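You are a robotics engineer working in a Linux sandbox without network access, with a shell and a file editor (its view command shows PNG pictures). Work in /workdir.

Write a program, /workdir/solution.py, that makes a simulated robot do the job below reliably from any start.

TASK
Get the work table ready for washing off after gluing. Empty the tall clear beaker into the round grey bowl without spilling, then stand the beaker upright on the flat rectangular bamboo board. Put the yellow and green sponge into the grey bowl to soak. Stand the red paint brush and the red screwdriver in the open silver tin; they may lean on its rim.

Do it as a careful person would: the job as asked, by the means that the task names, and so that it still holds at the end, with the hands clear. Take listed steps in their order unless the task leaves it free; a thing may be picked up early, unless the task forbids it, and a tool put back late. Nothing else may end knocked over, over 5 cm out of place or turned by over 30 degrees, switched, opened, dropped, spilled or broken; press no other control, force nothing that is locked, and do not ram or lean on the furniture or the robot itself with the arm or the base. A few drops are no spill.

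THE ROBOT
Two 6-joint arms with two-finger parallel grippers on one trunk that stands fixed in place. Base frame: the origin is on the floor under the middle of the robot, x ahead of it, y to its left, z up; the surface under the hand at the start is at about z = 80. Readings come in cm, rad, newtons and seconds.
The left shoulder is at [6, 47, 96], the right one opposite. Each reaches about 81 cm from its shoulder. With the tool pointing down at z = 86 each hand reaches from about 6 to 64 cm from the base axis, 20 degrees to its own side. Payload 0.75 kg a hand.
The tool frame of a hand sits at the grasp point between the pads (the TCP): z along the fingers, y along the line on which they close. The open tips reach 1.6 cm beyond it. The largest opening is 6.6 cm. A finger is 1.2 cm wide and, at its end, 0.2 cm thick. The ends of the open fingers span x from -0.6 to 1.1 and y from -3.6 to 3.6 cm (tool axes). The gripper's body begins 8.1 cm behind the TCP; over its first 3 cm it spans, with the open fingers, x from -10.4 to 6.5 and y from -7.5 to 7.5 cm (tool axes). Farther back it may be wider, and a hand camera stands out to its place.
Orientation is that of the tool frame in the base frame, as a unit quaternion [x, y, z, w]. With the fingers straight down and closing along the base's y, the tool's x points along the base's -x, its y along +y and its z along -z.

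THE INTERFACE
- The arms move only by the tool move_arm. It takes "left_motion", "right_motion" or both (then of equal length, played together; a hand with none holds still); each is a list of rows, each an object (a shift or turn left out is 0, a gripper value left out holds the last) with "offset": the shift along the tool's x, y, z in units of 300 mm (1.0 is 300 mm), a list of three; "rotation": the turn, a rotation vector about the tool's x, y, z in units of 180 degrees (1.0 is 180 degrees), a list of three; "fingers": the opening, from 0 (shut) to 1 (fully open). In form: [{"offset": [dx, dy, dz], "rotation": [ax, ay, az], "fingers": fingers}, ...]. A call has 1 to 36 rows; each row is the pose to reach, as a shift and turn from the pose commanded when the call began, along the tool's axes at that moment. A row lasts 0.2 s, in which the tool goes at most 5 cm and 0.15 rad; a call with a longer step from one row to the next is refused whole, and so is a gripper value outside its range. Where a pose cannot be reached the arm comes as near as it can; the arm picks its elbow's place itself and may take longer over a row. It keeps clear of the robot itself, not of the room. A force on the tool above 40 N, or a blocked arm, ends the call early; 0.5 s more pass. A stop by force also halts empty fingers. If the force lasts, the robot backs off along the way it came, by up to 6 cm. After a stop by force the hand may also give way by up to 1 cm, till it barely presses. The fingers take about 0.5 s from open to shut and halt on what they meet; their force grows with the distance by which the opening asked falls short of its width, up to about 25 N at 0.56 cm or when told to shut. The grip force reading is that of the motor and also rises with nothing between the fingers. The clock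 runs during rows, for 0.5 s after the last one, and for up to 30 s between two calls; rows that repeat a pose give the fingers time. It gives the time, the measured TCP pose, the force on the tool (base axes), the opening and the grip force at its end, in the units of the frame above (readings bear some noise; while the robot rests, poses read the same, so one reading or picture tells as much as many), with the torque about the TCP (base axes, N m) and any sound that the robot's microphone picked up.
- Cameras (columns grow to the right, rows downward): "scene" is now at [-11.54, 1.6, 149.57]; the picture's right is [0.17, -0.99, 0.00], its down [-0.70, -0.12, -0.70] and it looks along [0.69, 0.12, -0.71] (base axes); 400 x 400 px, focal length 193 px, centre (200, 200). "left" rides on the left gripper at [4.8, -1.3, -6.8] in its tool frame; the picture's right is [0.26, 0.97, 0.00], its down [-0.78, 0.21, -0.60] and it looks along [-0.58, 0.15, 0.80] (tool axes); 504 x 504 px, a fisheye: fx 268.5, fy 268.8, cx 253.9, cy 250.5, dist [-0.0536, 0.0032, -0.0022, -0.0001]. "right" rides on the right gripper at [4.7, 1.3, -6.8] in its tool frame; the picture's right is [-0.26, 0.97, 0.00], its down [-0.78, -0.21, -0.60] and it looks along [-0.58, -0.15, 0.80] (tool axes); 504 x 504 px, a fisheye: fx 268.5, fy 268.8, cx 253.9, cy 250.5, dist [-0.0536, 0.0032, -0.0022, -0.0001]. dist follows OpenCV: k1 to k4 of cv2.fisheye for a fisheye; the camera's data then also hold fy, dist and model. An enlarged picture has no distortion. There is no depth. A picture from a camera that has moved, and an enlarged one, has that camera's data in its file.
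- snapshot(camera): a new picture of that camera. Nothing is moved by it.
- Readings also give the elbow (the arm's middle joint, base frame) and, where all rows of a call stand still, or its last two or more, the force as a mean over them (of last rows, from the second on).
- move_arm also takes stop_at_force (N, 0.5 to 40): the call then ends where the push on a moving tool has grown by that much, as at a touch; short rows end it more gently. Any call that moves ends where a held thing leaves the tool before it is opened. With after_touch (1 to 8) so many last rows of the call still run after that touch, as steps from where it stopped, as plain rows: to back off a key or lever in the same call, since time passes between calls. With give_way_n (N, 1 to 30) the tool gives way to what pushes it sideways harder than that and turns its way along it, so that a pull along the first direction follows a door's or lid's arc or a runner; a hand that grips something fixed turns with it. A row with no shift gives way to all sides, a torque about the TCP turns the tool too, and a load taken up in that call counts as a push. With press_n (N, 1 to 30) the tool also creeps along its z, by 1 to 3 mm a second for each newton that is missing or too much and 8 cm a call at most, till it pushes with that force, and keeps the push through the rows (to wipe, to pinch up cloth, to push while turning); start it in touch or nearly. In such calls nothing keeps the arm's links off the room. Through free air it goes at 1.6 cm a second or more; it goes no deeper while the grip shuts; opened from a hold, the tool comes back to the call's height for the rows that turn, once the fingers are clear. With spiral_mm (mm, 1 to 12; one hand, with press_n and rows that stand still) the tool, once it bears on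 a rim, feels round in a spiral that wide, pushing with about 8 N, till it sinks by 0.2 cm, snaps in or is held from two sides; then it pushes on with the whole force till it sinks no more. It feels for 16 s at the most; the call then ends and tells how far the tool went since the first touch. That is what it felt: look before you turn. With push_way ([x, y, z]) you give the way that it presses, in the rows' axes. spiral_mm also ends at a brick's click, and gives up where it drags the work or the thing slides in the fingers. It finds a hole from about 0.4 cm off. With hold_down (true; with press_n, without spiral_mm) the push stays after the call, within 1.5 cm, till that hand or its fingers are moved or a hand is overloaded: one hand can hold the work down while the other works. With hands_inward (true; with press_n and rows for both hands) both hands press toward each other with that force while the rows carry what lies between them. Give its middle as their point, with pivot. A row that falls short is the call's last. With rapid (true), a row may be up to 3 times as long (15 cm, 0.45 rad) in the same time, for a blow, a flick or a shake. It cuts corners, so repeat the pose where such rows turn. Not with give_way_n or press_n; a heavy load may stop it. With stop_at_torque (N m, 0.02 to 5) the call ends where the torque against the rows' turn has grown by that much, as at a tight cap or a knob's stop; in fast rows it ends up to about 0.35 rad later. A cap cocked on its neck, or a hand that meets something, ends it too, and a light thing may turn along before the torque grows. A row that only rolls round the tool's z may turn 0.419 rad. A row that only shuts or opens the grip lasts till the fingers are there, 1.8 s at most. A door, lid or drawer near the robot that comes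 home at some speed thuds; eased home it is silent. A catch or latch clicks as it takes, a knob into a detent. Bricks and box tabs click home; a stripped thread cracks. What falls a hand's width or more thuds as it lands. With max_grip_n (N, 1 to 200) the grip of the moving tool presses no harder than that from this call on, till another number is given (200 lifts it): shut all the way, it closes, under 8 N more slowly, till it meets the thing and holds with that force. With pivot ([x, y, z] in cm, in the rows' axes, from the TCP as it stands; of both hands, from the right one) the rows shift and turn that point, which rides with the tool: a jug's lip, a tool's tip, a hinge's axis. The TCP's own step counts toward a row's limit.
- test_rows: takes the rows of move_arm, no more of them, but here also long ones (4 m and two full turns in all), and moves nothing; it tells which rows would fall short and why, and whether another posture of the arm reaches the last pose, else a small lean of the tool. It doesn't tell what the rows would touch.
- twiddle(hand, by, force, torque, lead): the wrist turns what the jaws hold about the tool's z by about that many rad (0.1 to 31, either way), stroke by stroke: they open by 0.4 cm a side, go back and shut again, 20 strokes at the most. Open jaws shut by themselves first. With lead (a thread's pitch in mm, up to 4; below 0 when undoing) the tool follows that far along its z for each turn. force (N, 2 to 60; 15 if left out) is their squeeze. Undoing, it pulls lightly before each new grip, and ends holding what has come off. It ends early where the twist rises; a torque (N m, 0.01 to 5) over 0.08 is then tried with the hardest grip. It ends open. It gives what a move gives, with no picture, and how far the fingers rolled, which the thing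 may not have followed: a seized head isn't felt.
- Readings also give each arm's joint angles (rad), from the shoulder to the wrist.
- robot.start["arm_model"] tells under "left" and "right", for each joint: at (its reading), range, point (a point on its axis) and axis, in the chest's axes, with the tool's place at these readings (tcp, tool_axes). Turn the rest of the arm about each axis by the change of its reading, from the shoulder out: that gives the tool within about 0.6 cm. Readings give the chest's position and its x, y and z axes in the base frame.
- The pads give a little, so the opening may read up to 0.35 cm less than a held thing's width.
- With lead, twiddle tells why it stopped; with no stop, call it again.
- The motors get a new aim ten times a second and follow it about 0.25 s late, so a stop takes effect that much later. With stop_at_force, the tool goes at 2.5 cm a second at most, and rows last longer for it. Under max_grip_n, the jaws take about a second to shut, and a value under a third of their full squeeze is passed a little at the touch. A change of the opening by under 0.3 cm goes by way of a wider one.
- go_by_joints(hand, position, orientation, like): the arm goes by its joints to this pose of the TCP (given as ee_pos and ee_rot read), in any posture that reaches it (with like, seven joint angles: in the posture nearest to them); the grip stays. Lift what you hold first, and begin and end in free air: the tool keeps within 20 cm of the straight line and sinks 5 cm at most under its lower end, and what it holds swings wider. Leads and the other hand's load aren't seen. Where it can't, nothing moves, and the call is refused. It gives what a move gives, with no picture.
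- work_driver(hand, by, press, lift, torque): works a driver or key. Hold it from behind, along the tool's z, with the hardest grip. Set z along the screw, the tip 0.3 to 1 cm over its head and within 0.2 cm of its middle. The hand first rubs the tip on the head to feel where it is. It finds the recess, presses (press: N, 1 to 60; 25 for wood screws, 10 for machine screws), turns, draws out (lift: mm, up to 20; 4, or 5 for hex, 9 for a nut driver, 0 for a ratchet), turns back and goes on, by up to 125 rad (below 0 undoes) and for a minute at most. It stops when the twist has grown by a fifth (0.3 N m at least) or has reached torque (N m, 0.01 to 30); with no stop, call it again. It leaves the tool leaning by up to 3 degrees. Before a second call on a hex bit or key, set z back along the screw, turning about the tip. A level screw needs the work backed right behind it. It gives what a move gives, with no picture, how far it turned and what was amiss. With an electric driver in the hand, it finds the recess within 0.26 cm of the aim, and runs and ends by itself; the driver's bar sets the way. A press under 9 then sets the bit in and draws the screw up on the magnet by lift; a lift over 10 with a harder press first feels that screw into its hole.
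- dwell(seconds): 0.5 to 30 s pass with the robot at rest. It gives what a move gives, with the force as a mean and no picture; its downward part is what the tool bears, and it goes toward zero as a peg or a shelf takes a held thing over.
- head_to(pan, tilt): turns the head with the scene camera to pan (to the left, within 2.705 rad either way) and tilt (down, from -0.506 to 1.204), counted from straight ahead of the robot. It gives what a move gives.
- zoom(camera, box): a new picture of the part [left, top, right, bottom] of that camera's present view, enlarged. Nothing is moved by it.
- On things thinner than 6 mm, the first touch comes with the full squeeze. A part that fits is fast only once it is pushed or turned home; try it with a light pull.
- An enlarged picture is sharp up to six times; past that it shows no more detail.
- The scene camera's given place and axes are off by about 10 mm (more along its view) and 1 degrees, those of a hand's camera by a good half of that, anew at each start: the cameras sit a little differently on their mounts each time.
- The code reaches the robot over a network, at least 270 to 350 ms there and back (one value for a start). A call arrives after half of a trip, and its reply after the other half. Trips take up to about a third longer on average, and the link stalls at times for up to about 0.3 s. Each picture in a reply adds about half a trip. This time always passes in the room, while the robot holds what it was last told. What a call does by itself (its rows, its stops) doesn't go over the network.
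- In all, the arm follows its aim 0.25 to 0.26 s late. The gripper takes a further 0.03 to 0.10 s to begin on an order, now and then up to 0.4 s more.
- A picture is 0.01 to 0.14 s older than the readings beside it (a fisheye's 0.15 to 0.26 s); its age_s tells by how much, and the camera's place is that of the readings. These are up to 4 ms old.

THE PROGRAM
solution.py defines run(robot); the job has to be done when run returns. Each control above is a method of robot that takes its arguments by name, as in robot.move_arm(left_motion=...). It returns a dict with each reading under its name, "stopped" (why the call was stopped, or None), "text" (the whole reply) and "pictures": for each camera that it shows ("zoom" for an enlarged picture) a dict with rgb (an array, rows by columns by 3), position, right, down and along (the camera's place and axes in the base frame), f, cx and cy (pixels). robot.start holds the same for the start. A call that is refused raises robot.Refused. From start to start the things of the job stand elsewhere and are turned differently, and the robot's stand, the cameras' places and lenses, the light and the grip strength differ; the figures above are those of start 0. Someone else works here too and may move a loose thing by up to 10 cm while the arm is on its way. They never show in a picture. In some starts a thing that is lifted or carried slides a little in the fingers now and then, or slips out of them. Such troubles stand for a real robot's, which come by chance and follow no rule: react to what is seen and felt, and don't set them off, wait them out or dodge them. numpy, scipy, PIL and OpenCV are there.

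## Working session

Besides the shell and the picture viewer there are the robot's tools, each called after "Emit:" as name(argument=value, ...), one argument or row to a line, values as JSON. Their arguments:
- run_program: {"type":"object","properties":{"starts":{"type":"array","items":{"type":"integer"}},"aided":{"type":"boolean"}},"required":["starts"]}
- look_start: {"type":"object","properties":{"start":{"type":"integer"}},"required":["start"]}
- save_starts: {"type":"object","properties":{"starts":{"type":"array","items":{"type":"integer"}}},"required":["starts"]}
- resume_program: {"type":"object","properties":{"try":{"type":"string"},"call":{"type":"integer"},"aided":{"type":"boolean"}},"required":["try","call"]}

Start 0 reads:
clock: 0.0
left_ee_pos: [28.37, 30.8, 118.23]
left_ee_rot: [0.0, 1.0, 0.003, -0.003]
left_wrist_force: [0.7, 0.7, -1.3]
left_torque: [-0.01, 0.08, 0.0]
left_grip_width: 6.6
left_grasp_force: 0.1
left_joint angles: [0.627, -0.192, 0.0, 1.365, 0.0, 1.976, 0.625]
left_elbow: [6.09, 46.9, 126.59]
right_ee_pos: [30.05, -46.96, 115.84]
right_ee_rot: [0.001, 1.0, 0.001, -0.003]
right_wrist_force: [0.1, 0.3, 0.6]
right_torque: [-0.01, 0.0, 0.01]
right_grip_width: 6.6
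right_grasp_force: 0.1
right_joint angles: [0.0, -0.337, 0.0, 1.585, 0.002, 1.901, 0.002]
right_elbow: [1.7, -46.98, 126.29]
chest position: [0.0, -0.02, 96.0]
chest axes: [[1.0, 0.0, 0.0], [0.0, 1.0, 0.0], [0.0, 0.0, 1.0]]
head pan, tilt: [0.173, 0.796]
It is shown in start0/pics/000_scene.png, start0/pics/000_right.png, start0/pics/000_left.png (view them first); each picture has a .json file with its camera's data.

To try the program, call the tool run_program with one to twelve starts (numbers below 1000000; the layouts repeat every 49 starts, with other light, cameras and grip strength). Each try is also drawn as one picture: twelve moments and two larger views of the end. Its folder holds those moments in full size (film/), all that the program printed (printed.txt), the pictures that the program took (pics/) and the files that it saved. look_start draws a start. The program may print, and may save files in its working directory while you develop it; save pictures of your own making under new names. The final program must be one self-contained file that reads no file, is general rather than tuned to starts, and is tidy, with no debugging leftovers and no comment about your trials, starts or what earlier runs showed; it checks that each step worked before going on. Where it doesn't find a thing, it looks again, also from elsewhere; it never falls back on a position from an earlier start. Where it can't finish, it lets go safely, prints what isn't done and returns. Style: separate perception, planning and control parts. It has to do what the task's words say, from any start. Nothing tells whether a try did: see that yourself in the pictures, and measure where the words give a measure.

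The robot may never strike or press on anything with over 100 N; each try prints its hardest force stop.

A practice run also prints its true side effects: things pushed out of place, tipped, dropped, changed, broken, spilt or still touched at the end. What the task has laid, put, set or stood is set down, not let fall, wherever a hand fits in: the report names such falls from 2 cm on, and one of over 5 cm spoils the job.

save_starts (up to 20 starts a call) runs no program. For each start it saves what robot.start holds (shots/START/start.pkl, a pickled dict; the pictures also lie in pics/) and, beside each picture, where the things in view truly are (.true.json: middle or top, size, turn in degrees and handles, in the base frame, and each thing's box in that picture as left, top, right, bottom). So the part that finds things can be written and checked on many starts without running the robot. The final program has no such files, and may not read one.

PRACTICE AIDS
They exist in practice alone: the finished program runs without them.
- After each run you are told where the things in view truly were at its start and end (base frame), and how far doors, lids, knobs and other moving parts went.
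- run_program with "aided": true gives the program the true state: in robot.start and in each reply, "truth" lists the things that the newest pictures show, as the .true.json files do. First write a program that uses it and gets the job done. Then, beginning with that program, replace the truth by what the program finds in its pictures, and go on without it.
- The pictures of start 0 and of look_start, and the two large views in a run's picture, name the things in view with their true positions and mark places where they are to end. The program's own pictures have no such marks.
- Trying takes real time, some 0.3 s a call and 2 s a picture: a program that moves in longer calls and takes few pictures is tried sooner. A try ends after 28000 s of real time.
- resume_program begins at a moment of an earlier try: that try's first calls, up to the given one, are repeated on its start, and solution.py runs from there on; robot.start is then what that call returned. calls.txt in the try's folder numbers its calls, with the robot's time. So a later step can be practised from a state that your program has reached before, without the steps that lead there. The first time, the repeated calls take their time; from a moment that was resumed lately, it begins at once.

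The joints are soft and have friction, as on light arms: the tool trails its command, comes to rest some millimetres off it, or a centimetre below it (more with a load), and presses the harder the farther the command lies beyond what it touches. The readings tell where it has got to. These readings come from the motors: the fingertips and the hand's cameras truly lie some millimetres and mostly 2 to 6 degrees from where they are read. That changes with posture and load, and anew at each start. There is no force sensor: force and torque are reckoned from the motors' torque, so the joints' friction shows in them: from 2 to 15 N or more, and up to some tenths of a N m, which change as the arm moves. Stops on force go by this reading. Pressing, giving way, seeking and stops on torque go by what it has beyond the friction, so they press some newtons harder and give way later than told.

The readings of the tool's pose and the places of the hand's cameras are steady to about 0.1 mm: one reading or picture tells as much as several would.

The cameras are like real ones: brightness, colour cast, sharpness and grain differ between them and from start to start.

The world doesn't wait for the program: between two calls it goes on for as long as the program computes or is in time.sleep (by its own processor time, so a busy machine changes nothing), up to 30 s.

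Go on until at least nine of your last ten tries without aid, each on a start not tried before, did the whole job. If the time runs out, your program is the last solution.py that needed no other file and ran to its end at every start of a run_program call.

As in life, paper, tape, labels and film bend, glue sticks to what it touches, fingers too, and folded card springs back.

```bash
cd /workdir; ls -laR . | head -50; cat start0/pics/*.json; nproc; free -g; python3 -c "import cv2, scipy, numpy; print(cv2.__version__, scipy.__version__, numpy.__version__)"; pip list 2>/dev/null
```

```text
.:
total 16
drwxr-xr-x  4 agent agent 4096 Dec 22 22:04 .
drwxr-xr-x 22 root  root  4096 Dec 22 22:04 ..
drwxr-xr-x  2 agent agent 4096 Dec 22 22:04 pics
drwxr-xr-x  3 agent agent 4096 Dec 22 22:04 start0

./pics:
total 8
drwxr-xr-x 2 agent agent 4096 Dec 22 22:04 .
drwxr-xr-x 4 agent agent 4096 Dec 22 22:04 ..

./start0:
total 12
drwxr-xr-x 3 agent agent 4096 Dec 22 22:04 .
drwxr-xr-x 4 agent agent 4096 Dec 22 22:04 ..
drwxr-xr-x 2 agent agent 4096 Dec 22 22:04 pics

./start0/pics:
total 972
drwxr-xr-x 2 agent agent   4096 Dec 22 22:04 .
drwxr-xr-x 3 agent agent   4096 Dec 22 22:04 ..
-rw-r--r-- 1 agent agent    272 Jan  1  1970 000_left.json
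-rw-r--r-- 1 agent agent 360075 Jan  1  1970 000_left.png
-rw-r--r-- 1 agent agent    275 Jan  1  1970 000_right.json
-rw-r--r-- 1 agent agent 338021 Jan  1  1970 000_right.png
-rw-r--r-- 1 agent agent    194 Jan  1  1970 000_scene.json
-rw-r--r-- 1 agent agent 271137 Jan  1  1970 000_scene.png
{"position": [23.71, 29.43, 124.91], "right": [-0.2547, 0.967, 0.0061], "down": [0.7794, 0.2015, 0.5932], "along": [0.5724, 0.1558, -0.805], "f": 268.5, "cx": 253.9, "cy": 250.5, "fy": 268.8, "dist": [-0.0536, 0.0032, -0.0022, -0.0001], "model": "fisheye", "age_s": 0.246}{"position": [25.33, -45.58, 122.51], "right": [0.2591, 0.9658, 0.0003], "down": [0.779, -0.2092, 0.5911], "along": [0.5711, -0.1529, -0.8065], "f": 268.5, "cx": 253.9, "cy": 250.5, "fy": 268.8, "dist": [-0.0536, 0.0032, -0.0022, -0.0001], "model": "fisheye", "age_s": 0.238}{"position": [-11.54, 1.6, 149.57], "right": [0.172, -0.9851, 0.0], "down": [-0.7037, -0.1229, -0.6998], "along": [0.6893, 0.1203, -0.7144], "f": 193.2, "cx": 200.0, "cy": 200.0, "age_s": 0.037}2
               total        used        free      shared  buff/cache   available
Mem:               3           0           3           0           0           3
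Swap:              0           0           0
4.12.0 1.16.1 2.3.5
```

View /workdir/start0/pics/000_scene.png

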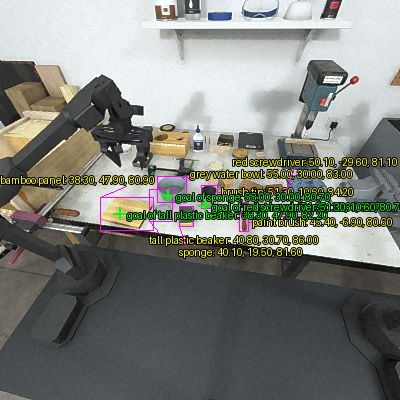

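View /workdir/start0/pics/000_right.png

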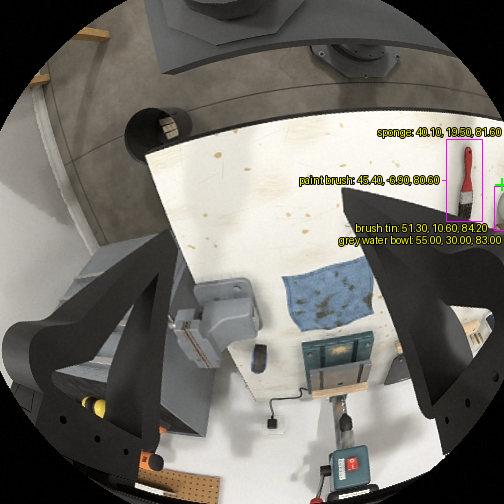

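View /workdir/start0/pics/000_left.png

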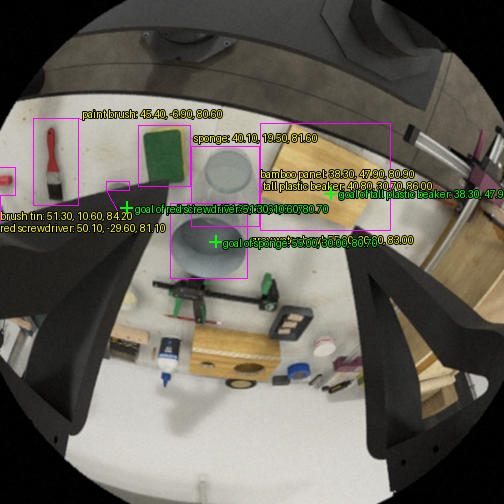

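Emit:
save_starts(
  starts=[0,1,2,3,4,5,6,7,8,9,10,11,12,13,14,15,16,17,18,19],
)

```text
shots/0: start.pkl, pics/000_scene.true.json, pics/000_right.true.json, pics/000_left.true.json
shots/1: start.pkl, pics/000_scene.true.json, pics/000_right.true.json, pics/000_left.true.json
shots/2: start.pkl, pics/000_scene.true.json, pics/000_right.true.json, pics/000_left.true.json
shots/3: start.pkl, pics/000_scene.true.json, pics/000_right.true.json, pics/000_left.true.json
shots/4: start.pkl, pics/000_scene.true.json, pics/000_right.true.json, pics/000_left.true.json
shots/5: start.pkl, pics/000_scene.true.json, pics/000_right.true.json, pics/000_left.true.json
shots/6: start.pkl, pics/000_scene.true.json, pics/000_right.true.json, pics/000_left.true.json
shots/7: start.pkl, pics/000_scene.true.json, pics/000_right.true.json, pics/000_left.true.json
shots/8: start.pkl, pics/000_scene.true.json, pics/000_right.true.json, pics/000_left.true.json
shots/9: start.pkl, pics/000_scene.true.json, pics/000_right.true.json, pics/000_left.true.json
shots/10: start.pkl, pics/000_scene.true.json, pics/000_right.true.json, pics/000_left.true.json
shots/11: start.pkl, pics/000_scene.true.json, pics/000_right.true.json, pics/000_left.true.json
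shots/12: start.pkl, pics/000_scene.true.json, pics/000_right.true.json, pics/000_left.true.json
shots/13: start.pkl, pics/000_scene.true.json, pics/000_right.true.json, pics/000_left.true.json
shots/14: start.pkl, pics/000_scene.true.json, pics/000_right.true.json, pics/000_left.true.json
shots/15: start.pkl, pics/000_scene.true.json, pics/000_right.true.json, pics/000_left.true.json
shots/16: start.pkl, pics/000_scene.true.json, pics/000_right.true.json, pics/000_left.true.json
shots/17: start.pkl, pics/000_scene.true.json, pics/000_right.true.json, pics/000_left.true.json
shots/18: start.pkl, pics/000_scene.true.json, pics/000_right.true.json, pics/000_left.true.json
shots/19: start.pkl, pics/000_scene.true.json, pics/000_right.true.json, pics/000_left.true.json
```

Emit:
save_starts(
  starts=[20,21,22,23,24,25,26,27,28,29,30,31,32,33,34,35,36,37,38,39],
)

```text
shots/20: start.pkl, pics/000_scene.true.json, pics/000_right.true.json, pics/000_left.true.json
shots/21: start.pkl, pics/000_scene.true.json, pics/000_right.true.json, pics/000_left.true.json
shots/22: start.pkl, pics/000_scene.true.json, pics/000_right.true.json, pics/000_left.true.json
shots/23: start.pkl, pics/000_scene.true.json, pics/000_right.true.json, pics/000_left.true.json
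shots/24: start.pkl, pics/000_scene.true.json, pics/000_right.true.json, pics/000_left.true.json
shots/25: start.pkl, pics/000_scene.true.json, pics/000_right.true.json, pics/000_left.true.json
shots/26: start.pkl, pics/000_scene.true.json, pics/000_right.true.json, pics/000_left.true.json
shots/27: start.pkl, pics/000_scene.true.json, pics/000_right.true.json, pics/000_left.true.json
shots/28: start.pkl, pics/000_scene.true.json, pics/000_right.true.json, pics/000_left.true.json
shots/29: start.pkl, pics/000_scene.true.json, pics/000_right.true.json, pics/000_left.true.json
shots/30: start.pkl, pics/000_scene.true.json, pics/000_right.true.json, pics/000_left.true.json
shots/31: start.pkl, pics/000_scene.true.json, pics/000_right.true.json, pics/000_left.true.json
shots/32: start.pkl, pics/000_scene.true.json, pics/000_right.true.json, pics/000_left.true.json
shots/33: start.pkl, pics/000_scene.true.json, pics/000_right.true.json, pics/000_left.true.json
shots/34: start.pkl, pics/000_scene.true.json, pics/000_right.true.json, pics/000_left.true.json
shots/35: start.pkl, pics/000_scene.true.json, pics/000_right.true.json, pics/000_left.true.json
shots/36: start.pkl, pics/000_scene.true.json, pics/000_right.true.json, pics/000_left.true.json
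shots/37: start.pkl, pics/000_scene.true.json, pics/000_right.true.json, pics/000_left.true.json
shots/38: start.pkl, pics/000_scene.true.json, pics/000_right.true.json, pics/000_left.true.json
shots/39: start.pkl, pics/000_scene.true.json, pics/000_right.true.json, pics/000_left.true.json
```

```bash
cd /workdir; ls shots/0 shots/0/pics; cat shots/0/pics/000_scene.true.json; echo; cat shots/0/pics/000_left.true.json; python3 -c "
import pickle
d=pickle.load(open('shots/0/start.pkl','rb'))
for k,v in d.items():
    if k=='pictures':
        for c,p in v.items(): print(c,{a:(b if a!='rgb' else b.shape) for a,b in p.items()})
    else: print(k,':',v)
"
```

```text
shots/0:
pics
start.pkl

shots/0/pics:
000_left.json
000_left.png
000_left.true.json
000_right.json
000_right.png
000_right.true.json
000_scene.json
000_scene.png
000_scene.true.json
{"time_s": 0.0, "things": [{"name": "tall plastic beaker", "centre": [40.8, 30.7, 86.0], "size": [9.2, 9.0, 12.0], "yaw": -91.0, "tilt": 0, "foot_top_z": [80.0, 92.0], "box": [149, 189, 172, 221]}, {"name": "grey water bowl", "centre": [55.0, 30.0, 83.0], "size": [14.4, 14.0, 6.0], "yaw": -90.0, "tilt": 0, "foot_top_z": [80.0, 86.0], "box": [157, 176, 186, 202]}, {"name": "bamboo panel", "centre": [38.3, 47.9, 80.9], "size": [20.0, 14.0, 1.9], "yaw": -96.0, "tilt": 0, "foot_top_z": [80.0, 81.9], "box": [100, 197, 153, 230]}, {"name": "sponge", "centre": [40.1, 19.5, 81.6], "corners": [[45.2, 17.6, 82.9], [43.7, 23.5, 81.7], [35.0, 21.4, 80.3], [36.5, 15.5, 81.7]], "top_z": 83.2, "box": [179, 206, 193, 226]}, {"name": "paint brush", "centre": [45.4, -6.9, 80.6], "size": [16.5, 3.8, 1.2], "yaw": 2.0, "tilt": 0, "foot_top_z": [80.0, 81.3], "handles": [[40.6, -7.1, 80.6]], "box": [239, 202, 248, 231]}, {"name": "brush tin", "centre": [51.3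, 10.6, 84.2], "size": [7.4, 7.4, 8.5], "yaw": 75.0, "tilt": 0, "foot_top_z": [80.0, 88.5], "box": [201, 185, 217, 208]}, {"name": "red screwdriver", "centre": [50.1, -29.6, 81.1], "size": [13.5, 2.3, 2.2], "yaw": -86.0, "tilt": 0, "foot_top_z": [80.0, 82.2], "box": [279, 209, 309, 216]}]}
{"time_s": 0.0, "things": [{"name": "tall plastic beaker", "centre": [40.8, 30.7, 86.0], "size": [9.2, 9.0, 12.0], "yaw": -91.0, "tilt": 0, "foot_top_z": [80.0, 92.0], "box": [191, 146, 259, 226]}, {"name": "grey water bowl", "centre": [55.0, 30.0, 83.0], "size": [14.4, 14.0, 6.0], "yaw": -90.0, "tilt": 0, "foot_top_z": [80.0, 86.0], "box": [170, 203, 247, 278]}, {"name": "bamboo panel", "centre": [38.3, 47.9, 80.9], "size": [20.0, 14.0, 1.9], "yaw": -96.0, "tilt": 0, "foot_top_z": [80.0, 81.9], "box": [260, 123, 390, 230]}, {"name": "sponge", "centre": [40.1, 19.5, 81.6], "corners": [[45.2, 17.6, 82.9], [43.7, 23.5, 81.7], [35.0, 21.4, 80.3], [36.5, 15.5, 81.7]], "top_z": 83.2, "box": [138, 125, 190, 186]}, {"name": "paint brush", "centre": [45.4, -6.9, 80.6], "size": [16.5, 3.8, 1.2], "yaw": 2.0, "tilt": 0, "foot_top_z": [80.0, 81.3], "handles": [[40.6, -7.1, 80.6]], "box": [33, 118, 78, 205]}, {"name": "brush tin", "centre": [51.3, 10.6, 84.2], "size": [7.4, 7.4, 8.5], "yaw": 75.0, "tilt": 0, "foot_top_z": [80.0, 88.5], "box": [106, 181, 129, 190]}, {"name": "red screwdriver", "centre": [50.1, -29.6, 81.1], "size": [13.5, 2.3, 2.2], "yaw": -86.0, "tilt": 0, "foot_top_z": [80.0, 82.2], "box": [-17, 167, 15, 195]}]}stopped : None
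text : clock: 0.0
left_ee_pos: [28.37, 30.8, 118.23]
left_ee_rot: [0.0, 1.0, 0.003, -0.003]
left_wrist_force: [0.7, 0.7, -1.3]
left_torque: [-0.01, 0.08, 0.0]
left_grip_width: 6.6
left_grasp_force: 0.1
left_joint angles: [0.627, -0.192, 0.0, 1.365, 0.0, 1.976, 0.625]
left_elbow: [6.09, 46.9, 126.59]
right_ee_pos: [30.05, -46.96, 115.84]
right_ee_rot: [0.001, 1.0, 0.001, -0.003]
right_wrist_force: [0.1, 0.3, 0.6]
right_torque: [-0.01, 0.0, 0.01]
right_grip_width: 6.6
right_grasp_force: 0.1
right_joint angles: [0.0, -0.337, 0.0, 1.585, 0.002, 1.901, 0.002]
right_elbow: [1.7, -46.98, 126.29]
chest position: [0.0, -0.02, 96.0]
chest axes: [[1.0, 0.0, 0.0], [0.0, 1.0, 0.0], [0.0, 0.0, 1.0]]
head pan, tilt: [0.173, 0.796]
clock : 0.0
left_ee_pos : [28.37, 30.8, 118.23]
left_ee_rot : [0.0, 1.0, 0.003, -0.003]
left_wrist_force : [0.7, 0.7, -1.3]
left_torque : [-0.01, 0.08, 0.0]
left_grip_width : 6.6
left_grasp_force : 0.1
left_joint angles : [0.627, -0.192, 0.0, 1.365, 0.0, 1.976, 0.625]
left_elbow : [6.09, 46.9, 126.59]
right_ee_pos : [30.05, -46.96, 115.84]
right_ee_rot : [0.001, 1.0, 0.001, -0.003]
right_wrist_force : [0.1, 0.3, 0.6]
right_torque : [-0.01, 0.0, 0.01]
right_grip_width : 6.6
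right_grasp_force : 0.1
right_joint angles : [0.0, -0.337, 0.0, 1.585, 0.002, 1.901, 0.002]
right_elbow : [1.7, -46.98, 126.29]
chest position : [0.0, -0.02, 96.0]
chest axes : [[1.0, 0.0, 0.0], [0.0, 1.0, 0.0], [0.0, 0.0, 1.0]]
head pan, tilt : [0.173, 0.796]
scene {'position': array([-11.54,   1.6 , 149.57]), 'right': array([ 0.172 , -0.9851,  0.    ]), 'down': array([-0.7037, -0.1229, -0.6998]), 'along': array([ 0.6893,  0.1203, -0.7144]), 'f': 193.2, 'cx': 200.0, 'cy': 200.0, 'age_s': 0.037, 'rgb': (400, 400, 3)}
right {'position': array([ 25.33, -45.58, 122.51]), 'right': array([2.591e-01, 9.658e-01, 3.000e-04]), 'down': array([ 0.779 , -0.2092,  0.5911]), 'along': array([ 0.5711, -0.1529, -0.8065]), 'f': 268.5, 'cx': 253.9, 'cy': 250.5, 'fy': 268.8, 'dist': array([-0.0536,  0.0032, -0.0022, -0.0001]), 'model': 'fisheye', 'age_s': 0.238, 'rgb': (504, 504, 3)}
left {'position': array([ 23.71,  29.43, 124.91]), 'right': array([-0.2547,  0.967 ,  0.0061]), 'down': array([0.7794, 0.2015, 0.5932]), 'along': array([ 0.5724,  0.1558, -0.805 ]), 'f': 268.5, 'cx': 253.9, 'cy': 250.5, 'fy': 268.8, 'dist': array([-0.0536,  0.0032, -0.0022, -0.0001]), 'model': 'fisheye', 'age_s': 0.246, 'rgb': (504, 504, 3)}
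arm_model : {'left': {'at': [0.6271, -0.19251, 0.0, 1.36537, 0.0, 1.97624, 0.62535], 'range': [[-3.05433, 3.05433], [-1.81514, 1.22173], [0.0, 0.0], [0.03491, 3.10669], [-3.05433, 3.05433], [-1.8326, 2.19911], [-3.05433, 3.05433]], 'point': [[6.0, 47.0, -4.8], [6.0, 47.0, 0.0], [6.0, 47.0, 0.0], [6.08, 46.94, 30.59], [21.01, 36.12, 38.34], [28.48, 30.71, 42.21], [28.42, 30.76, 31.74]], 'axis': [[0.0, 0.0, -1.0], [0.5867, 0.8098, 0.0], [0.0, 0.0, 0.0], [0.5867, 0.8098, 0.0], [-0.7465, 0.5409, -0.3875], [0.5867, 0.8098, 0.0], [0.006, -0.0044, 1.0]], 'slides': [False, False, False, False, False, False, False], 'tcp': [28.37, 30.8, 22.24], 'tool_axes': [[-1.0, 0.0008, 0.0052], [0.0008, 1.0, 0.0044], [-0.0052, 0.0044, -1.0]]}, 'right': {'at': [-0.00035, -0.33598, 0.0, 1.58424, 0.00175, 1.90031, 0.00157], 'range': [[-3.05433, 3.05433], [-1.81514, 1.22173], [0.0, 0.0], [0.03491, 3.10669], [-3.05433, 3.05433], [-1.8326, 2.19911], [-3.05433, 3.05433]], 'point': [[6.0, -47.0, -4.81], [6.0, -47.0, 0.0], [6.0, -47.0, 0.0], [1.73, -47.0, 30.29], [20.7, -47.0, 36.63], [30.18, -47.01, 39.8], [30.11, -46.99, 29.32]], 'axis': [[0.0, 0.0, 1.0], [0.0003, 1.0, 0.0], [0.0, 0.0, 0.0], [0.0003, 1.0, 0.0], [0.9484, -0.0003, 0.3171], [-0.0003, 1.0, 0.0017], [-0.0069, 0.0017, -1.0]], 'slides': [False, False, False, False, False, False, False], 'tcp': [30.05, -46.97, 19.82], 'tool_axes': [[-1.0, 0.0022, 0.0061], [0.0022, 1.0, 0.0016], [-0.0061, 0.0017, -1.0]]}}
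```

Emit:
save_starts(
  starts=[40,41,42,43,44,45,46,47,48],
)

```text
shots/40: start.pkl, pics/000_scene.true.json, pics/000_right.true.json, pics/000_left.true.json
shots/41: start.pkl, pics/000_scene.true.json, pics/000_right.true.json, pics/000_left.true.json
shots/42: start.pkl, pics/000_scene.true.json, pics/000_right.true.json, pics/000_left.true.json
shots/43: start.pkl, pics/000_scene.true.json, pics/000_right.true.json, pics/000_left.true.json
shots/44: start.pkl, pics/000_scene.true.json, pics/000_right.true.json, pics/000_left.true.json
shots/45: start.pkl, pics/000_scene.true.json, pics/000_right.true.json, pics/000_left.true.json
shots/46: start.pkl, pics/000_scene.true.json, pics/000_right.true.json, pics/000_left.true.json
shots/47: start.pkl, pics/000_scene.true.json, pics/000_right.true.json, pics/000_left.true.json
shots/48: start.pkl, pics/000_scene.true.json, pics/000_right.true.json, pics/000_left.true.json
```

```bash
cd /workdir; cat > lay.py <<'E'
import json,pickle,glob
import numpy as np
def things(s):
    T={}
    for c in ['scene','left','right']:
        for t in json.load(open(f'shots/{s}/pics/000_{c}.true.json'))['things']:
            T.setdefault(t['name'],t)
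    return T
if __name__=='__main__':
  for s in range(40):
    T=things(s)
    d=pickle.load(open(f'shots/{s}/start.pkl','rb'))
    print(s,'L',d['left_ee_pos'],'R',d['right_ee_pos'],'head',d['head pan, tilt'],d['chest position'])
    for n,t in T.items():
        print('    ',n,t['centre'],t.get('size',t.get('corners')),t.get('yaw'),t.get('handles',''))
E
python3 lay.py | head -150
```

```text
0 L [28.37, 30.8, 118.23] R [30.05, -46.96, 115.84] head [0.173, 0.796] [0.0, -0.02, 96.0]
     tall plastic beaker [40.8, 30.7, 86.0] [9.2, 9.0, 12.0] -91.0 
     grey water bowl [55.0, 30.0, 83.0] [14.4, 14.0, 6.0] -90.0 
     bamboo panel [38.3, 47.9, 80.9] [20.0, 14.0, 1.9] -96.0 
     sponge [40.1, 19.5, 81.6] [[45.2, 17.6, 82.9], [43.7, 23.5, 81.7], [35.0, 21.4, 80.3], [36.5, 15.5, 81.7]] None 
     paint brush [45.4, -6.9, 80.6] [16.5, 3.8, 1.2] 2.0 [[40.6, -7.1, 80.6]]
     brush tin [51.3, 10.6, 84.2] [7.4, 7.4, 8.5] 75.0 
     red screwdriver [50.1, -29.6, 81.1] [13.5, 2.3, 2.2] -86.0 
1 L [31.28, 16.73, 110.69] R [27.75, -8.5, 110.59] head [0.066, 0.695] [0.01, 0.0, 95.99]
     tall plastic beaker [35.1, 22.3, 86.0] [9.2, 9.0, 12.0] 42.0 
     grey water bowl [55.0, 25.0, 83.0] [14.4, 14.0, 6.0] -90.0 
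     bamboo panel [48.0, 42.5, 80.9] [20.0, 14.0, 1.9] -174.0 
     sponge [41.1, 4.8, 81.6] [[46.5, 5.3, 80.3], [42.6, 10.0, 80.3], [35.7, 4.3, 81.7], [39.6, -0.4, 80.3]] None 
     paint brush [32.2, -21.2, 80.6] [16.5, 3.8, 1.2] -87.0 [[32.0, -16.4, 80.6]]
     brush tin [51.4, -15.2, 84.2] [7.4, 7.4, 8.5] 57.0 
     red screwdriver [42.6, -28.1, 81.1] [13.5, 2.3, 2.2] -56.0 
     maple glue block [62.0, 5.0, 81.6] [10.0, 5.0, 3.2] 0.0 
2 L [31.42, 16.43, 110.64] R [27.29, -9.85, 110.58] head [0.094, 0.667] [0.01, 0.01, 95.98]
     tall plastic beaker [39.0, 8.4, 86.0] [9.2, 9.0, 12.0] 87.0 
     grey water bowl [60.0, 25.0, 83.0] [14.4, 14.0, 6.0] -90.0 
     bamboo panel [41.6, 30.0, 80.9] [20.0, 14.0, 1.9] -87.0 
     sponge [54.6, 7.5, 81.6] [[57.8, 11.8, 80.3], [51.9, 12.1, 80.3], [51.4, 3.2, 82.9], [57.3, 2.8, 80.3]] None 
     paint brush [50.1, -7.9, 80.6] [16.5, 3.8, 1.2] -7.0 [[45.3, -7.3, 80.6]]
     brush tin [58.2, -17.2, 84.2] [7.4, 7.4, 8.5] 177.0 
     grey sander stand [76.8, 176.6, 37.5] [68.8, 53.5, 75.0] -90.0 
     red screwdriver [40.0, -28.5, 81.1] [13.5, 2.3, 2.2] -139.0 
3 L [33.01, 25.8, 110.71] R [30.05, -47.06, 115.85] head [0.108, 0.726] [-0.01, 0.01, 96.0]
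     tall plastic beaker [42.7, 27.4, 86.0] [9.2, 9.0, 12.0] -136.0 
     grey water bowl [60.0, 30.0, 83.0] [14.4, 14.0, 6.0] -90.0 
     bamboo panel [48.0, 45.0, 80.9] [20.0, 14.0, 1.9] 0.0 
     sponge [47.9, 9.8, 81.6] [[52.1, 13.2, 80.3], [46.3, 15.0, 80.3], [43.7, 6.4, 81.7], [49.5, 4.6, 80.3]] None 
     paint brush [42.5, -6.8, 80.6] [16.5, 3.8, 1.2] 17.0 [[37.9, -8.2, 80.6]]
     brush tin [56.3, -7.5, 84.2] [7.4, 7.4, 8.5] -2.0 
     red screwdriver [44.6, -27.8, 81.1] [13.5, 2.3, 2.2] -89.0 
4 L [29.71, 19.32, 110.75] R [28.17, -6.94, 110.51] head [0.222, 0.792] [-0.01, 0.01, 96.0]
     tall plastic beaker [39.8, 25.2, 86.0] [9.2, 9.0, 12.0] -71.0 
     grey water bowl [60.0, 25.0, 83.0] [14.4, 14.0, 6.0] -90.0 
     bamboo panel [47.8, 43.3, 80.9] [20.0, 14.0, 1.9] 163.0 
     sponge [55.6, 5.1, 81.6] [[60.4, 2.7, 80.3], [59.7, 8.6, 80.3], [50.8, 7.5, 81.7], [51.5, 1.6, 80.3]] None 
     paint brush [45.0, -9.9, 80.6] [16.5, 3.8, 1.2] 77.0 [[43.9, -14.6, 80.6]]
     brush tin [56.8, -6.2, 84.2] [7.4, 7.4, 8.5] 130.0 
     grey sander stand [76.8, 176.6, 37.5] [68.8, 53.5, 75.0] -90.0 
     red screwdriver [56.6, -23.5, 81.1] [13.5, 2.3, 2.2] -59.0 
5 L [33.85, 24.61, 110.67] R [28.05, -7.42, 110.56] head [0.199, 0.853] [-0.01, -0.0, 95.99]
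     tall plastic beaker [36.6, 18.1, 86.0] [9.2, 9.0, 12.0] 112.0 
     grey water bowl [55.0, 25.0, 83.0] [14.4, 14.0, 6.0] -90.0 
     bamboo panel [39.7, 43.5, 80.9] [20.0, 14.0, 1.9] -10.0 
     sponge [41.7, 6.1, 81.6] [[46.6, 8.4, 80.3], [37.7, 9.7, 81.7], [36.8, 3.8, 80.3], [45.7, 2.4, 80.3]] None 
     paint brush [34.7, -18.9, 80.6] [16.5, 3.8, 1.2] -79.0 [[33.8, -14.2, 80.6]]
     brush tin [51.6, -10.5, 84.2] [7.4, 7.4, 8.5] 14.0 
     grey sander stand [71.8, 176.6, 37.5] [68.8, 53.5, 75.0] -90.0 
     red screwdriver [46.7, -27.0, 81.1] [13.5, 2.3, 2.2] -139.0 
6 L [29.99, 18.84, 110.66] R [28.86, -3.03, 110.51] head [0.173, 0.646] [0.01, 0.01, 96.0]
     tall plastic beaker [38.3, 21.5, 86.0] [9.2, 9.0, 12.0] 151.0 
     grey water bowl [55.0, 25.0, 83.0] [14.4, 14.0, 6.0] -90.0 
     bamboo panel [43.0, 40.0, 80.9] [20.0, 14.0, 1.9] 0.0 
     sponge [45.3, 7.0, 81.6] [[49.0, 11.0, 80.3], [43.0, 11.9, 80.3], [41.6, 3.0, 82.9], [47.6, 2.1, 80.3]] None 
     paint brush [38.9, -11.7, 80.6] [16.5, 3.8, 1.2] 43.0 [[35.3, -15.0, 80.6]]
     brush tin [53.2, -4.5, 84.2] [7.4, 7.4, 8.5] 83.0 
     grey sander stand [71.7, 176.6, 37.5] [68.8, 53.5, 75.0] -90.0 
     red screwdriver [48.4, -25.1, 81.1] [13.5, 2.3, 2.2] 32.0 
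     maple glue block [62.0, 5.0, 81.6] [10.0, 5.0, 3.2] 0.0 
7 L [29.68, 19.41, 110.72] R [28.82, -3.36, 110.43] head [0.171, 0.733] [0.02, 0.0, 95.99]
     tall plastic beaker [35.9, 23.9, 86.0] [9.2, 9.0, 12.0] -21.0 
     grey water bowl [55.0, 25.0, 83.0] [14.4, 14.0, 6.0] -90.0 
     bamboo panel [40.8, 44.8, 80.9] [20.0, 14.0, 1.9] -160.0 
     sponge [45.7, 3.9, 81.6] [[51.1, 3.3, 81.7], [48.3, 8.6, 80.3], [40.3, 4.4, 80.3], [43.1, -0.8, 80.3]] None 
     paint brush [37.4, -9.6, 80.6] [16.5, 3.8, 1.2] -160.0 [[41.9, -8.0, 80.6]]
     brush tin [53.3, -12.2, 84.2] [7.4, 7.4, 8.5] -100.0 
     red screwdriver [46.1, -29.3, 81.1] [13.5, 2.3, 2.2] -52.0 
     maple glue block [62.0, 5.0, 81.6] [10.0, 5.0, 3.2] 0.0 
8 L [30.95, 28.23, 110.79] R [28.67, -4.63, 110.57] head [0.215, 0.92] [0.02, 0.01, 96.01]
     tall plastic beaker [42.8, 23.8, 86.0] [9.2, 9.0, 12.0] 8.0 
     grey water bowl [60.0, 30.0, 83.0] [14.4, 14.0, 6.0] -90.0 
     bamboo panel [48.6, 49.7, 80.9] [20.0, 14.0, 1.9] -14.0 
     sponge [43.9, 9.2, 81.6] [[47.9, 12.8, 80.3], [42.1, 14.3, 80.3], [39.9, 5.6, 81.7], [45.7, 4.1, 80.3]] None 
     paint brush [45.1, -7.9, 80.6] [16.5, 3.8, 1.2] -125.0 [[47.9, -4.0, 80.6]]
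     brush tin [57.6, -3.2, 84.2] [7.4, 7.4, 8.5] -162.0 
     grey sander stand [76.7, 181.6, 37.5] [68.8, 53.5, 75.0] -90.0 
     red screwdriver [53.6, -22.0, 81.1] [13.5, 2.3, 2.2] -27.0 
9 L [30.04, 18.78, 110.65] R [39.67, -46.96, 110.26] head [0.091, 0.663] [0.0, 0.01, 95.99]
     tall plastic beaker [37.5, 9.1, 86.0] [9.2, 9.0, 12.0] 120.0 
     grey water bowl [55.0, 20.0, 83.0] [14.4, 14.0, 6.0] -90.0 
     bamboo panel [36.4, 36.9, 80.9] [20.0, 14.0, 1.9] 92.0 
     sponge [50.0, 5.7, 81.6] [[53.4, 9.9, 81.7], [47.4, 10.4, 80.3], [46.7, 1.5, 80.3], [52.6, 1.0, 80.3]] None 
     paint brush [39.2, -17.7, 80.6] [16.5, 3.8, 1.2] -122.0 [[41.8, -13.6, 80.6]]
     brush tin [51.0, -17.6, 84.2] [7.4, 7.4, 8.5] -166.0 
     red screwdriver [47.6, -33.9, 81.1] [13.5, 2.3, 2.2] 19.0 
     short walnut brace [65.0, -32.0, 81.5] [8.5, 4.0, 3.0] -74.0 
     blue shop rag [70.1, -49.3, 80.1] [[80.4, -57.5, 80.2], [77.9, -38.3, 80.2], [58.3, -40.7, 80.1], [60.9, -60.0, 80.1]] None 
10 L [31.07, 17.12, 110.59] R [39.66, -47.08, 109.97] head [0.12, 0.799] [-0.02, 0.01, 96.0]
     tall plastic beaker [34.8, 15.6, 86.0] [9.2, 9.0, 12.0] 34.0 
     grey water bowl [55.0, 20.0, 83.0] [14.4, 14.0, 6.0] -90.0 
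     bamboo panel [39.1, 38.2, 80.9] [20.0, 14.0, 1.9] -4.0 
     sponge [41.5, 3.7, 81.6] [[46.6, 1.9, 82.9], [45.1, 7.7, 80.3], [36.4, 5.5, 80.3], [37.9, -0.3, 81.7]] None 
     paint brush [35.9, -22.8, 80.6] [16.5, 3.8, 1.2] -112.0 [[37.7, -18.3, 80.6]]
     brush tin [50.5, -11.7, 84.2] [7.4, 7.4, 8.5] -43.0 
     grey sander stand [71.8, 171.6, 37.5] [68.8, 53.5, 75.0] -90.0 
     red screwdriver [49.0, -25.4, 81.1] [13.5, 2.3, 2.2] -55.0 
     short walnut brace [65.0, -32.0, 81.5] [8.5, 4.0, 3.0] -74.0 
     blue shop rag [70.1, -49.3, 80.1] [[80.4, -57.5, 80.2], [77.9, -38.3, 80.2], [58.3, -40.7, 80.1], [60.9, -60.0, 80.1]] None 
11 L [30.52, 17.94, 110.71] R [39.67, -46.94, 110.12] head [0.075, 0.766] [-0.01, -0.02, 95.99]
     tall plastic beaker [34.5, 15.1, 86.0] [9.2, 9.0, 12.0] 37.0 
     grey water bowl [55.0, 20.0, 83.0] [14.4, 14.0, 6.0] -90.0 
     bamboo panel [50.3, 39.8, 80.9] [20.0, 14.0, 1.9] 99.0 
     sponge [48.3, -0.7, 81.6] [[53.6, 0.4, 81.7], [45.3, 3.8, 80.3], [43.0, -1.8, 81.7], [51.3, -5.2, 82.9]] None 
     paint brush [42.9, -18.5, 80.6] [16.5, 3.8, 1.2] -82.0 [[42.3, -13.7, 80.6]]
     brush tin [53.9, -14.0, 84.2] [7.4, 7.4, 8.5] -170.0 
     red screwdriver [51.2, -30.3, 81.1] [13.5, 2.3, 2.2] 64.0 
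     short walnut brace [65.0, -32.0, 81.5] [8.5, 4.0, 3.0] -74.0 
     blue shop rag [70.1, -49.3, 80.1] [[80.4, -57.5, 80.2], [77.9, -38.3, 80.2], [58.3, -40.7, 80.1], [60.9, -60.0, 80.1]] None 
12 L [38.08, 31.98, 110.69] R [28.12, -7.03, 110.52] head [0.227, 0.927] [-0.0, -0.01, 96.0]
     tall plastic beaker [40.5, 21.1, 86.0] [9.2, 9.0, 12.0] -100.0 
     grey water bowl [60.0, 30.0, 83.0] [14.4, 14.0, 6.0] -90.0 
     bamboo panel [53.4, 49.2, 80.9] [20.0, 14.0, 1.9] 174.0 
     sponge [40.2, 10.3, 81.6] [[45.2, 8.3, 80.3], [44.0, 14.2, 80.3], [35.2, 12.3, 82.9], [36.4, 6.4, 80.3]] None 
     paint brush [46.6, -3.6, 80.6] [16.5, 3.8, 1.2] -76.0 [[45.4, 1.1, 80.6]]
     brush tin [58.9, -12.6, 84.2] [7.4, 7.4, 8.5] -93.0 
     grey sander stand [76.8, 181.6, 37.5] [68.8, 53.5, 75.0] -90.0 
     red screwdriver [47.4, -24.1, 81.1] [13.5, 2.3, 2.2] -43.0 
13 L [33.54, 25.03, 110.69] R [28.59, -5.2, 110.5] head [0.14, 0.707] [0.0, 0.01, 96.01]
     tall plastic beaker [41.3, 20.2, 86.0] [9.2, 9.0, 12.0] 127.0 
     grey water bowl [60.0, 25.0, 83.0] [14.4, 14.0, 6.0] -90.0 
     bamboo panel [54.2, 42.9, 80.9] [20.0, 14.0, 1.9] -7.0 
     sponge [52.5, 3.1, 81.6] [[57.7, 4.6, 80.3], [49.1, 7.3, 80.3], [47.3, 1.6, 80.3], [55.9, -1.1, 81.7]] None 
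     paint brush [43.0, 2.1, 80.6] [16.5, 3.8, 1.2] -91.0 [[43.1, 6.9, 80.6]]
     brush tin [54.4, -14.4, 84.2] [7.4, 7.4, 8.5] -155.0 
     red screwdriver [45.2, -29.4, 81.1] [13.5, 2.3, 2.2] -177.0 
14 L [29.03, 20.24, 110.67] R [28.29, -6.54, 110.56] head [0.143, 0.798] [-0.02, 0.0, 96.01]
     tall plastic beaker [40.6, 23.2, 86.0] [9.2, 9.0, 12.0] -171.0 
     grey water bowl [60.0, 25.0, 83.0] [14.4, 14.0, 6.0] -90.0 
     bamboo panel [41.9, 42.6, 80.9] [20.0, 14.0, 1.9] 98.0 
     sponge [51.0, 5.9, 81.6] [[56.1, 7.7, 82.9], [51.2, 11.3, 80.3], [45.9, 4.1, 80.3], [50.8, 0.5, 80.3]] None 
     paint brush [45.7, -21.4, 80.6] [16.5, 3.8, 1.2] 168.0 [[50.4, -22.4, 80.6]]
     brush tin [55.8, -5.5, 84.2] [7.4, 7.4, 8.5] 170.0 
     grey sander stand [76.7, 176.6, 37.5] [68.8, 53.5, 75.0] -90.0 
     red screwdriver [50.7, -33.2, 81.1] [13.5, 2.3, 2.2] -127.0 
15 L [28.26, 21.51, 114.27] R [30.04, -47.03, 115.81] head [0.099, 0.665] [0.01, -0.02, 96.0]
     tall plastic beaker [44.5, 22.9, 86.0] [9.2, 9.0, 12.0] -112.0 
     grey water bowl [60.0, 30.0, 83.0] [14.4, 14.0, 6.0] -90.0 
     bamboo panel [55.5, 46.3, 80.9] [20.0, 14.0, 1.9] -2.0 
     sponge [49.3, 10.8, 81.6] [[54.3, 12.7, 81.7], [45.6, 14.8, 82.9], [44.2, 8.9, 81.7], [53.0, 6.8, 80.3]] None 
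     paint brush [42.7, 0.3, 80.6] [16.5, 3.8, 1.2] 163.0 [[47.3, -1.1, 80.6]]
     brush tin [57.2, -8.1, 84.2] [7.4, 7.4, 8.5] 3.0 
     red screwdriver [54.2, -20.5, 81.1] [13.5, 2.3, 2.2] -45.0 
16 L [29.48, 19.67, 114.8] R [27.76, -8.39, 110.55] head [0.129, 0.733] [0.01, 0.0, 96.0]
     tall plastic beaker [40.4, 24.0, 86.0] [9.2, 9.0, 12.0] -76.0 
     grey water bowl [55.0, 25.0, 83.0] [14.4, 14.0, 6.0] -90.0 
     bamboo panel [48.3, 44.8, 80.9] [20.0, 14.0, 1.9] 177.0 
     sponge [45.9, 5.5, 81.6] [[51.3, 5.9, 80.3], [47.6, 10.6, 81.7], [40.5, 5.1, 82.9], [44.2, 0.4, 81.7]] None Traceback (most recent call last):
  File "/workdir/lay.py", line 15, in <module>
    print('    ',n,t['centre'],t.get('size',t.get('corners')),t.get('yaw'),t.get('handles',''))
    ~~~~~^^^^^^^^^^^^^^^^^^^^^^^^^^^^^^^^^^^^^^^^^^^^^^^^^^^^^^^^^^^^^^^^^^^^^^^^^^^^^^^^^^^^^^
BrokenPipeError: [Errno 32] Broken pipe
```

```bash
cd /workdir; cat > lay2.py <<'E'
from lay import *
import cv2
N=['tall plastic beaker','grey water bowl','bamboo panel','sponge','paint brush','brush tin','red screwdriver']
A={n:[] for n in N}
S=2.6
tiles=[]
for s in range(49):
    T=things(s)
    im=np.full((int(55*S),int(110*S),3),255,np.uint8)
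    def P(x,y): return (int((65-y)*S),int((75-x)*S))
    for n in N:
        t=T[n];c=t['centre'];A[n].append(c)
        if n in('tall plastic beaker','grey water bowl','brush tin'):
            cv2.circle(im,P(*c[:2]),int(t['size'][0]/2*S),{'t':(255,150,0),'g':(90,90,90),'b':(180,180,180)}[n[0]],-1)
        elif n=='sponge':
            cv2.fillConvexPoly(im,cv2.convexHull(np.array([P(*q[:2]) for q in t['corners']])),(0,150,0))
        else:
            a=np.radians(t['yaw']);u=np.array([np.cos(a),np.sin(a)]);v=np.array([-u[1],u[0]])
            L,W=t['size'][:2]
            cv2.fillConvexPoly(im,np.array([P(*(np.array(c[:2])+i*L/2*u+j*W/2*v)) for i,j in[(1,1),(1,-1),(-1,-1),(-1,1)]]),(100,200,230) if n[0]=='b' else (0,0,255) if n[0]=='p' else (255,0,255))
            if n[0]!='b': cv2.circle(im,P(*(np.array(c[:2])+L/2*u)),4,(0,0,0),-1)
    cv2.putText(im,str(s),(3,14),0,.5,(0,0,0));cv2.rectangle(im,(0,0),(im.shape[1]-1,im.shape[0]-1),(0,0,0))
    tiles.append(im)
tiles+= [tiles[0]*0]*(50-49)
cv2.imwrite('pics/lay.png',np.vstack([np.hstack(tiles[i*5:i*5+5]) for i in range(10)]))
for n in N: print(n,np.min(A[n],0),np.max(A[n],0))
names={}
for s in range(49):
    for n,t in things(s).items():
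        if n not in N: names.setdefault(n,[]).append((s,t['centre'],t.get('size')))
for n in names: print(n,len(names[n]),names[n][:3])
E
python3 lay2.py; python3 -c "
import cv2,numpy as np
ims=[cv2.resize(cv2.imread(f'/workdir/shots/{s}/pics/000_scene.png'),None,fx=2,fy=2,interpolation=cv2.INTER_CUBIC) for s in (1,2,9,12)]
cv2.imwrite('/workdir/pics/a.png',np.vstack([np.hstack(ims[:2]),np.hstack(ims[2:])]))
"
```

```text
tall plastic beaker [34.   1.1 86. ] [45.7 30.7 86. ]
grey water bowl [55. 10. 83.] [60. 30. 83.]
bamboo panel [35.4 29.5 80.9] [58.2 49.9 80.9]
sponge [33.7 -4.4 81.6] [56.  19.5 81.6]
paint brush [ 32.2 -28.8  80.6] [50.9  4.7 80.6]
brush tin [ 45.6 -31.3  84.2] [58.9 10.6 84.2]
red screwdriver [ 34.9 -44.3  81.1] [ 56.6 -11.1  81.1]
maple glue block 15 [(1, [62.0, 5.0, 81.6], [10.0, 5.0, 3.2]), (6, [62.0, 5.0, 81.6], [10.0, 5.0, 3.2]), (7, [62.0, 5.0, 81.6], [10.0, 5.0, 3.2])]
grey sander stand 22 [(2, [76.8, 176.6, 37.5], [68.8, 53.5, 75.0]), (4, [76.8, 176.6, 37.5], [68.8, 53.5, 75.0]), (5, [71.8, 176.6, 37.5], [68.8, 53.5, 75.0])]
short walnut brace 5 [(9, [65.0, -32.0, 81.5], [8.5, 4.0, 3.0]), (10, [65.0, -32.0, 81.5], [8.5, 4.0, 3.0]), (11, [65.0, -32.0, 81.5], [8.5, 4.0, 3.0])]
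blue shop rag 5 [(9, [70.1, -49.3, 80.1], None), (10, [70.1, -49.3, 80.1], None), (11, [70.1, -49.3, 80.1], None)]
long trigger clamp trigger 2 [(30, [26.3, 78.7, 112.8], None), (32, [26.3, 78.6, 112.8], None)]
green trigger clamp 2 [(30, [68.5, 34.0, 81.7], [31.0, 3.6, 10.8]), (32, [68.5, 34.0, 81.7], [31.0, 3.6, 10.8])]
front parallel clamp handle 1 [(30, [31.3, 72.7, 84.4], None)]
green trigger clamp jaw 1 [(32, [73.2, 29.3, 81.4], None)]
```

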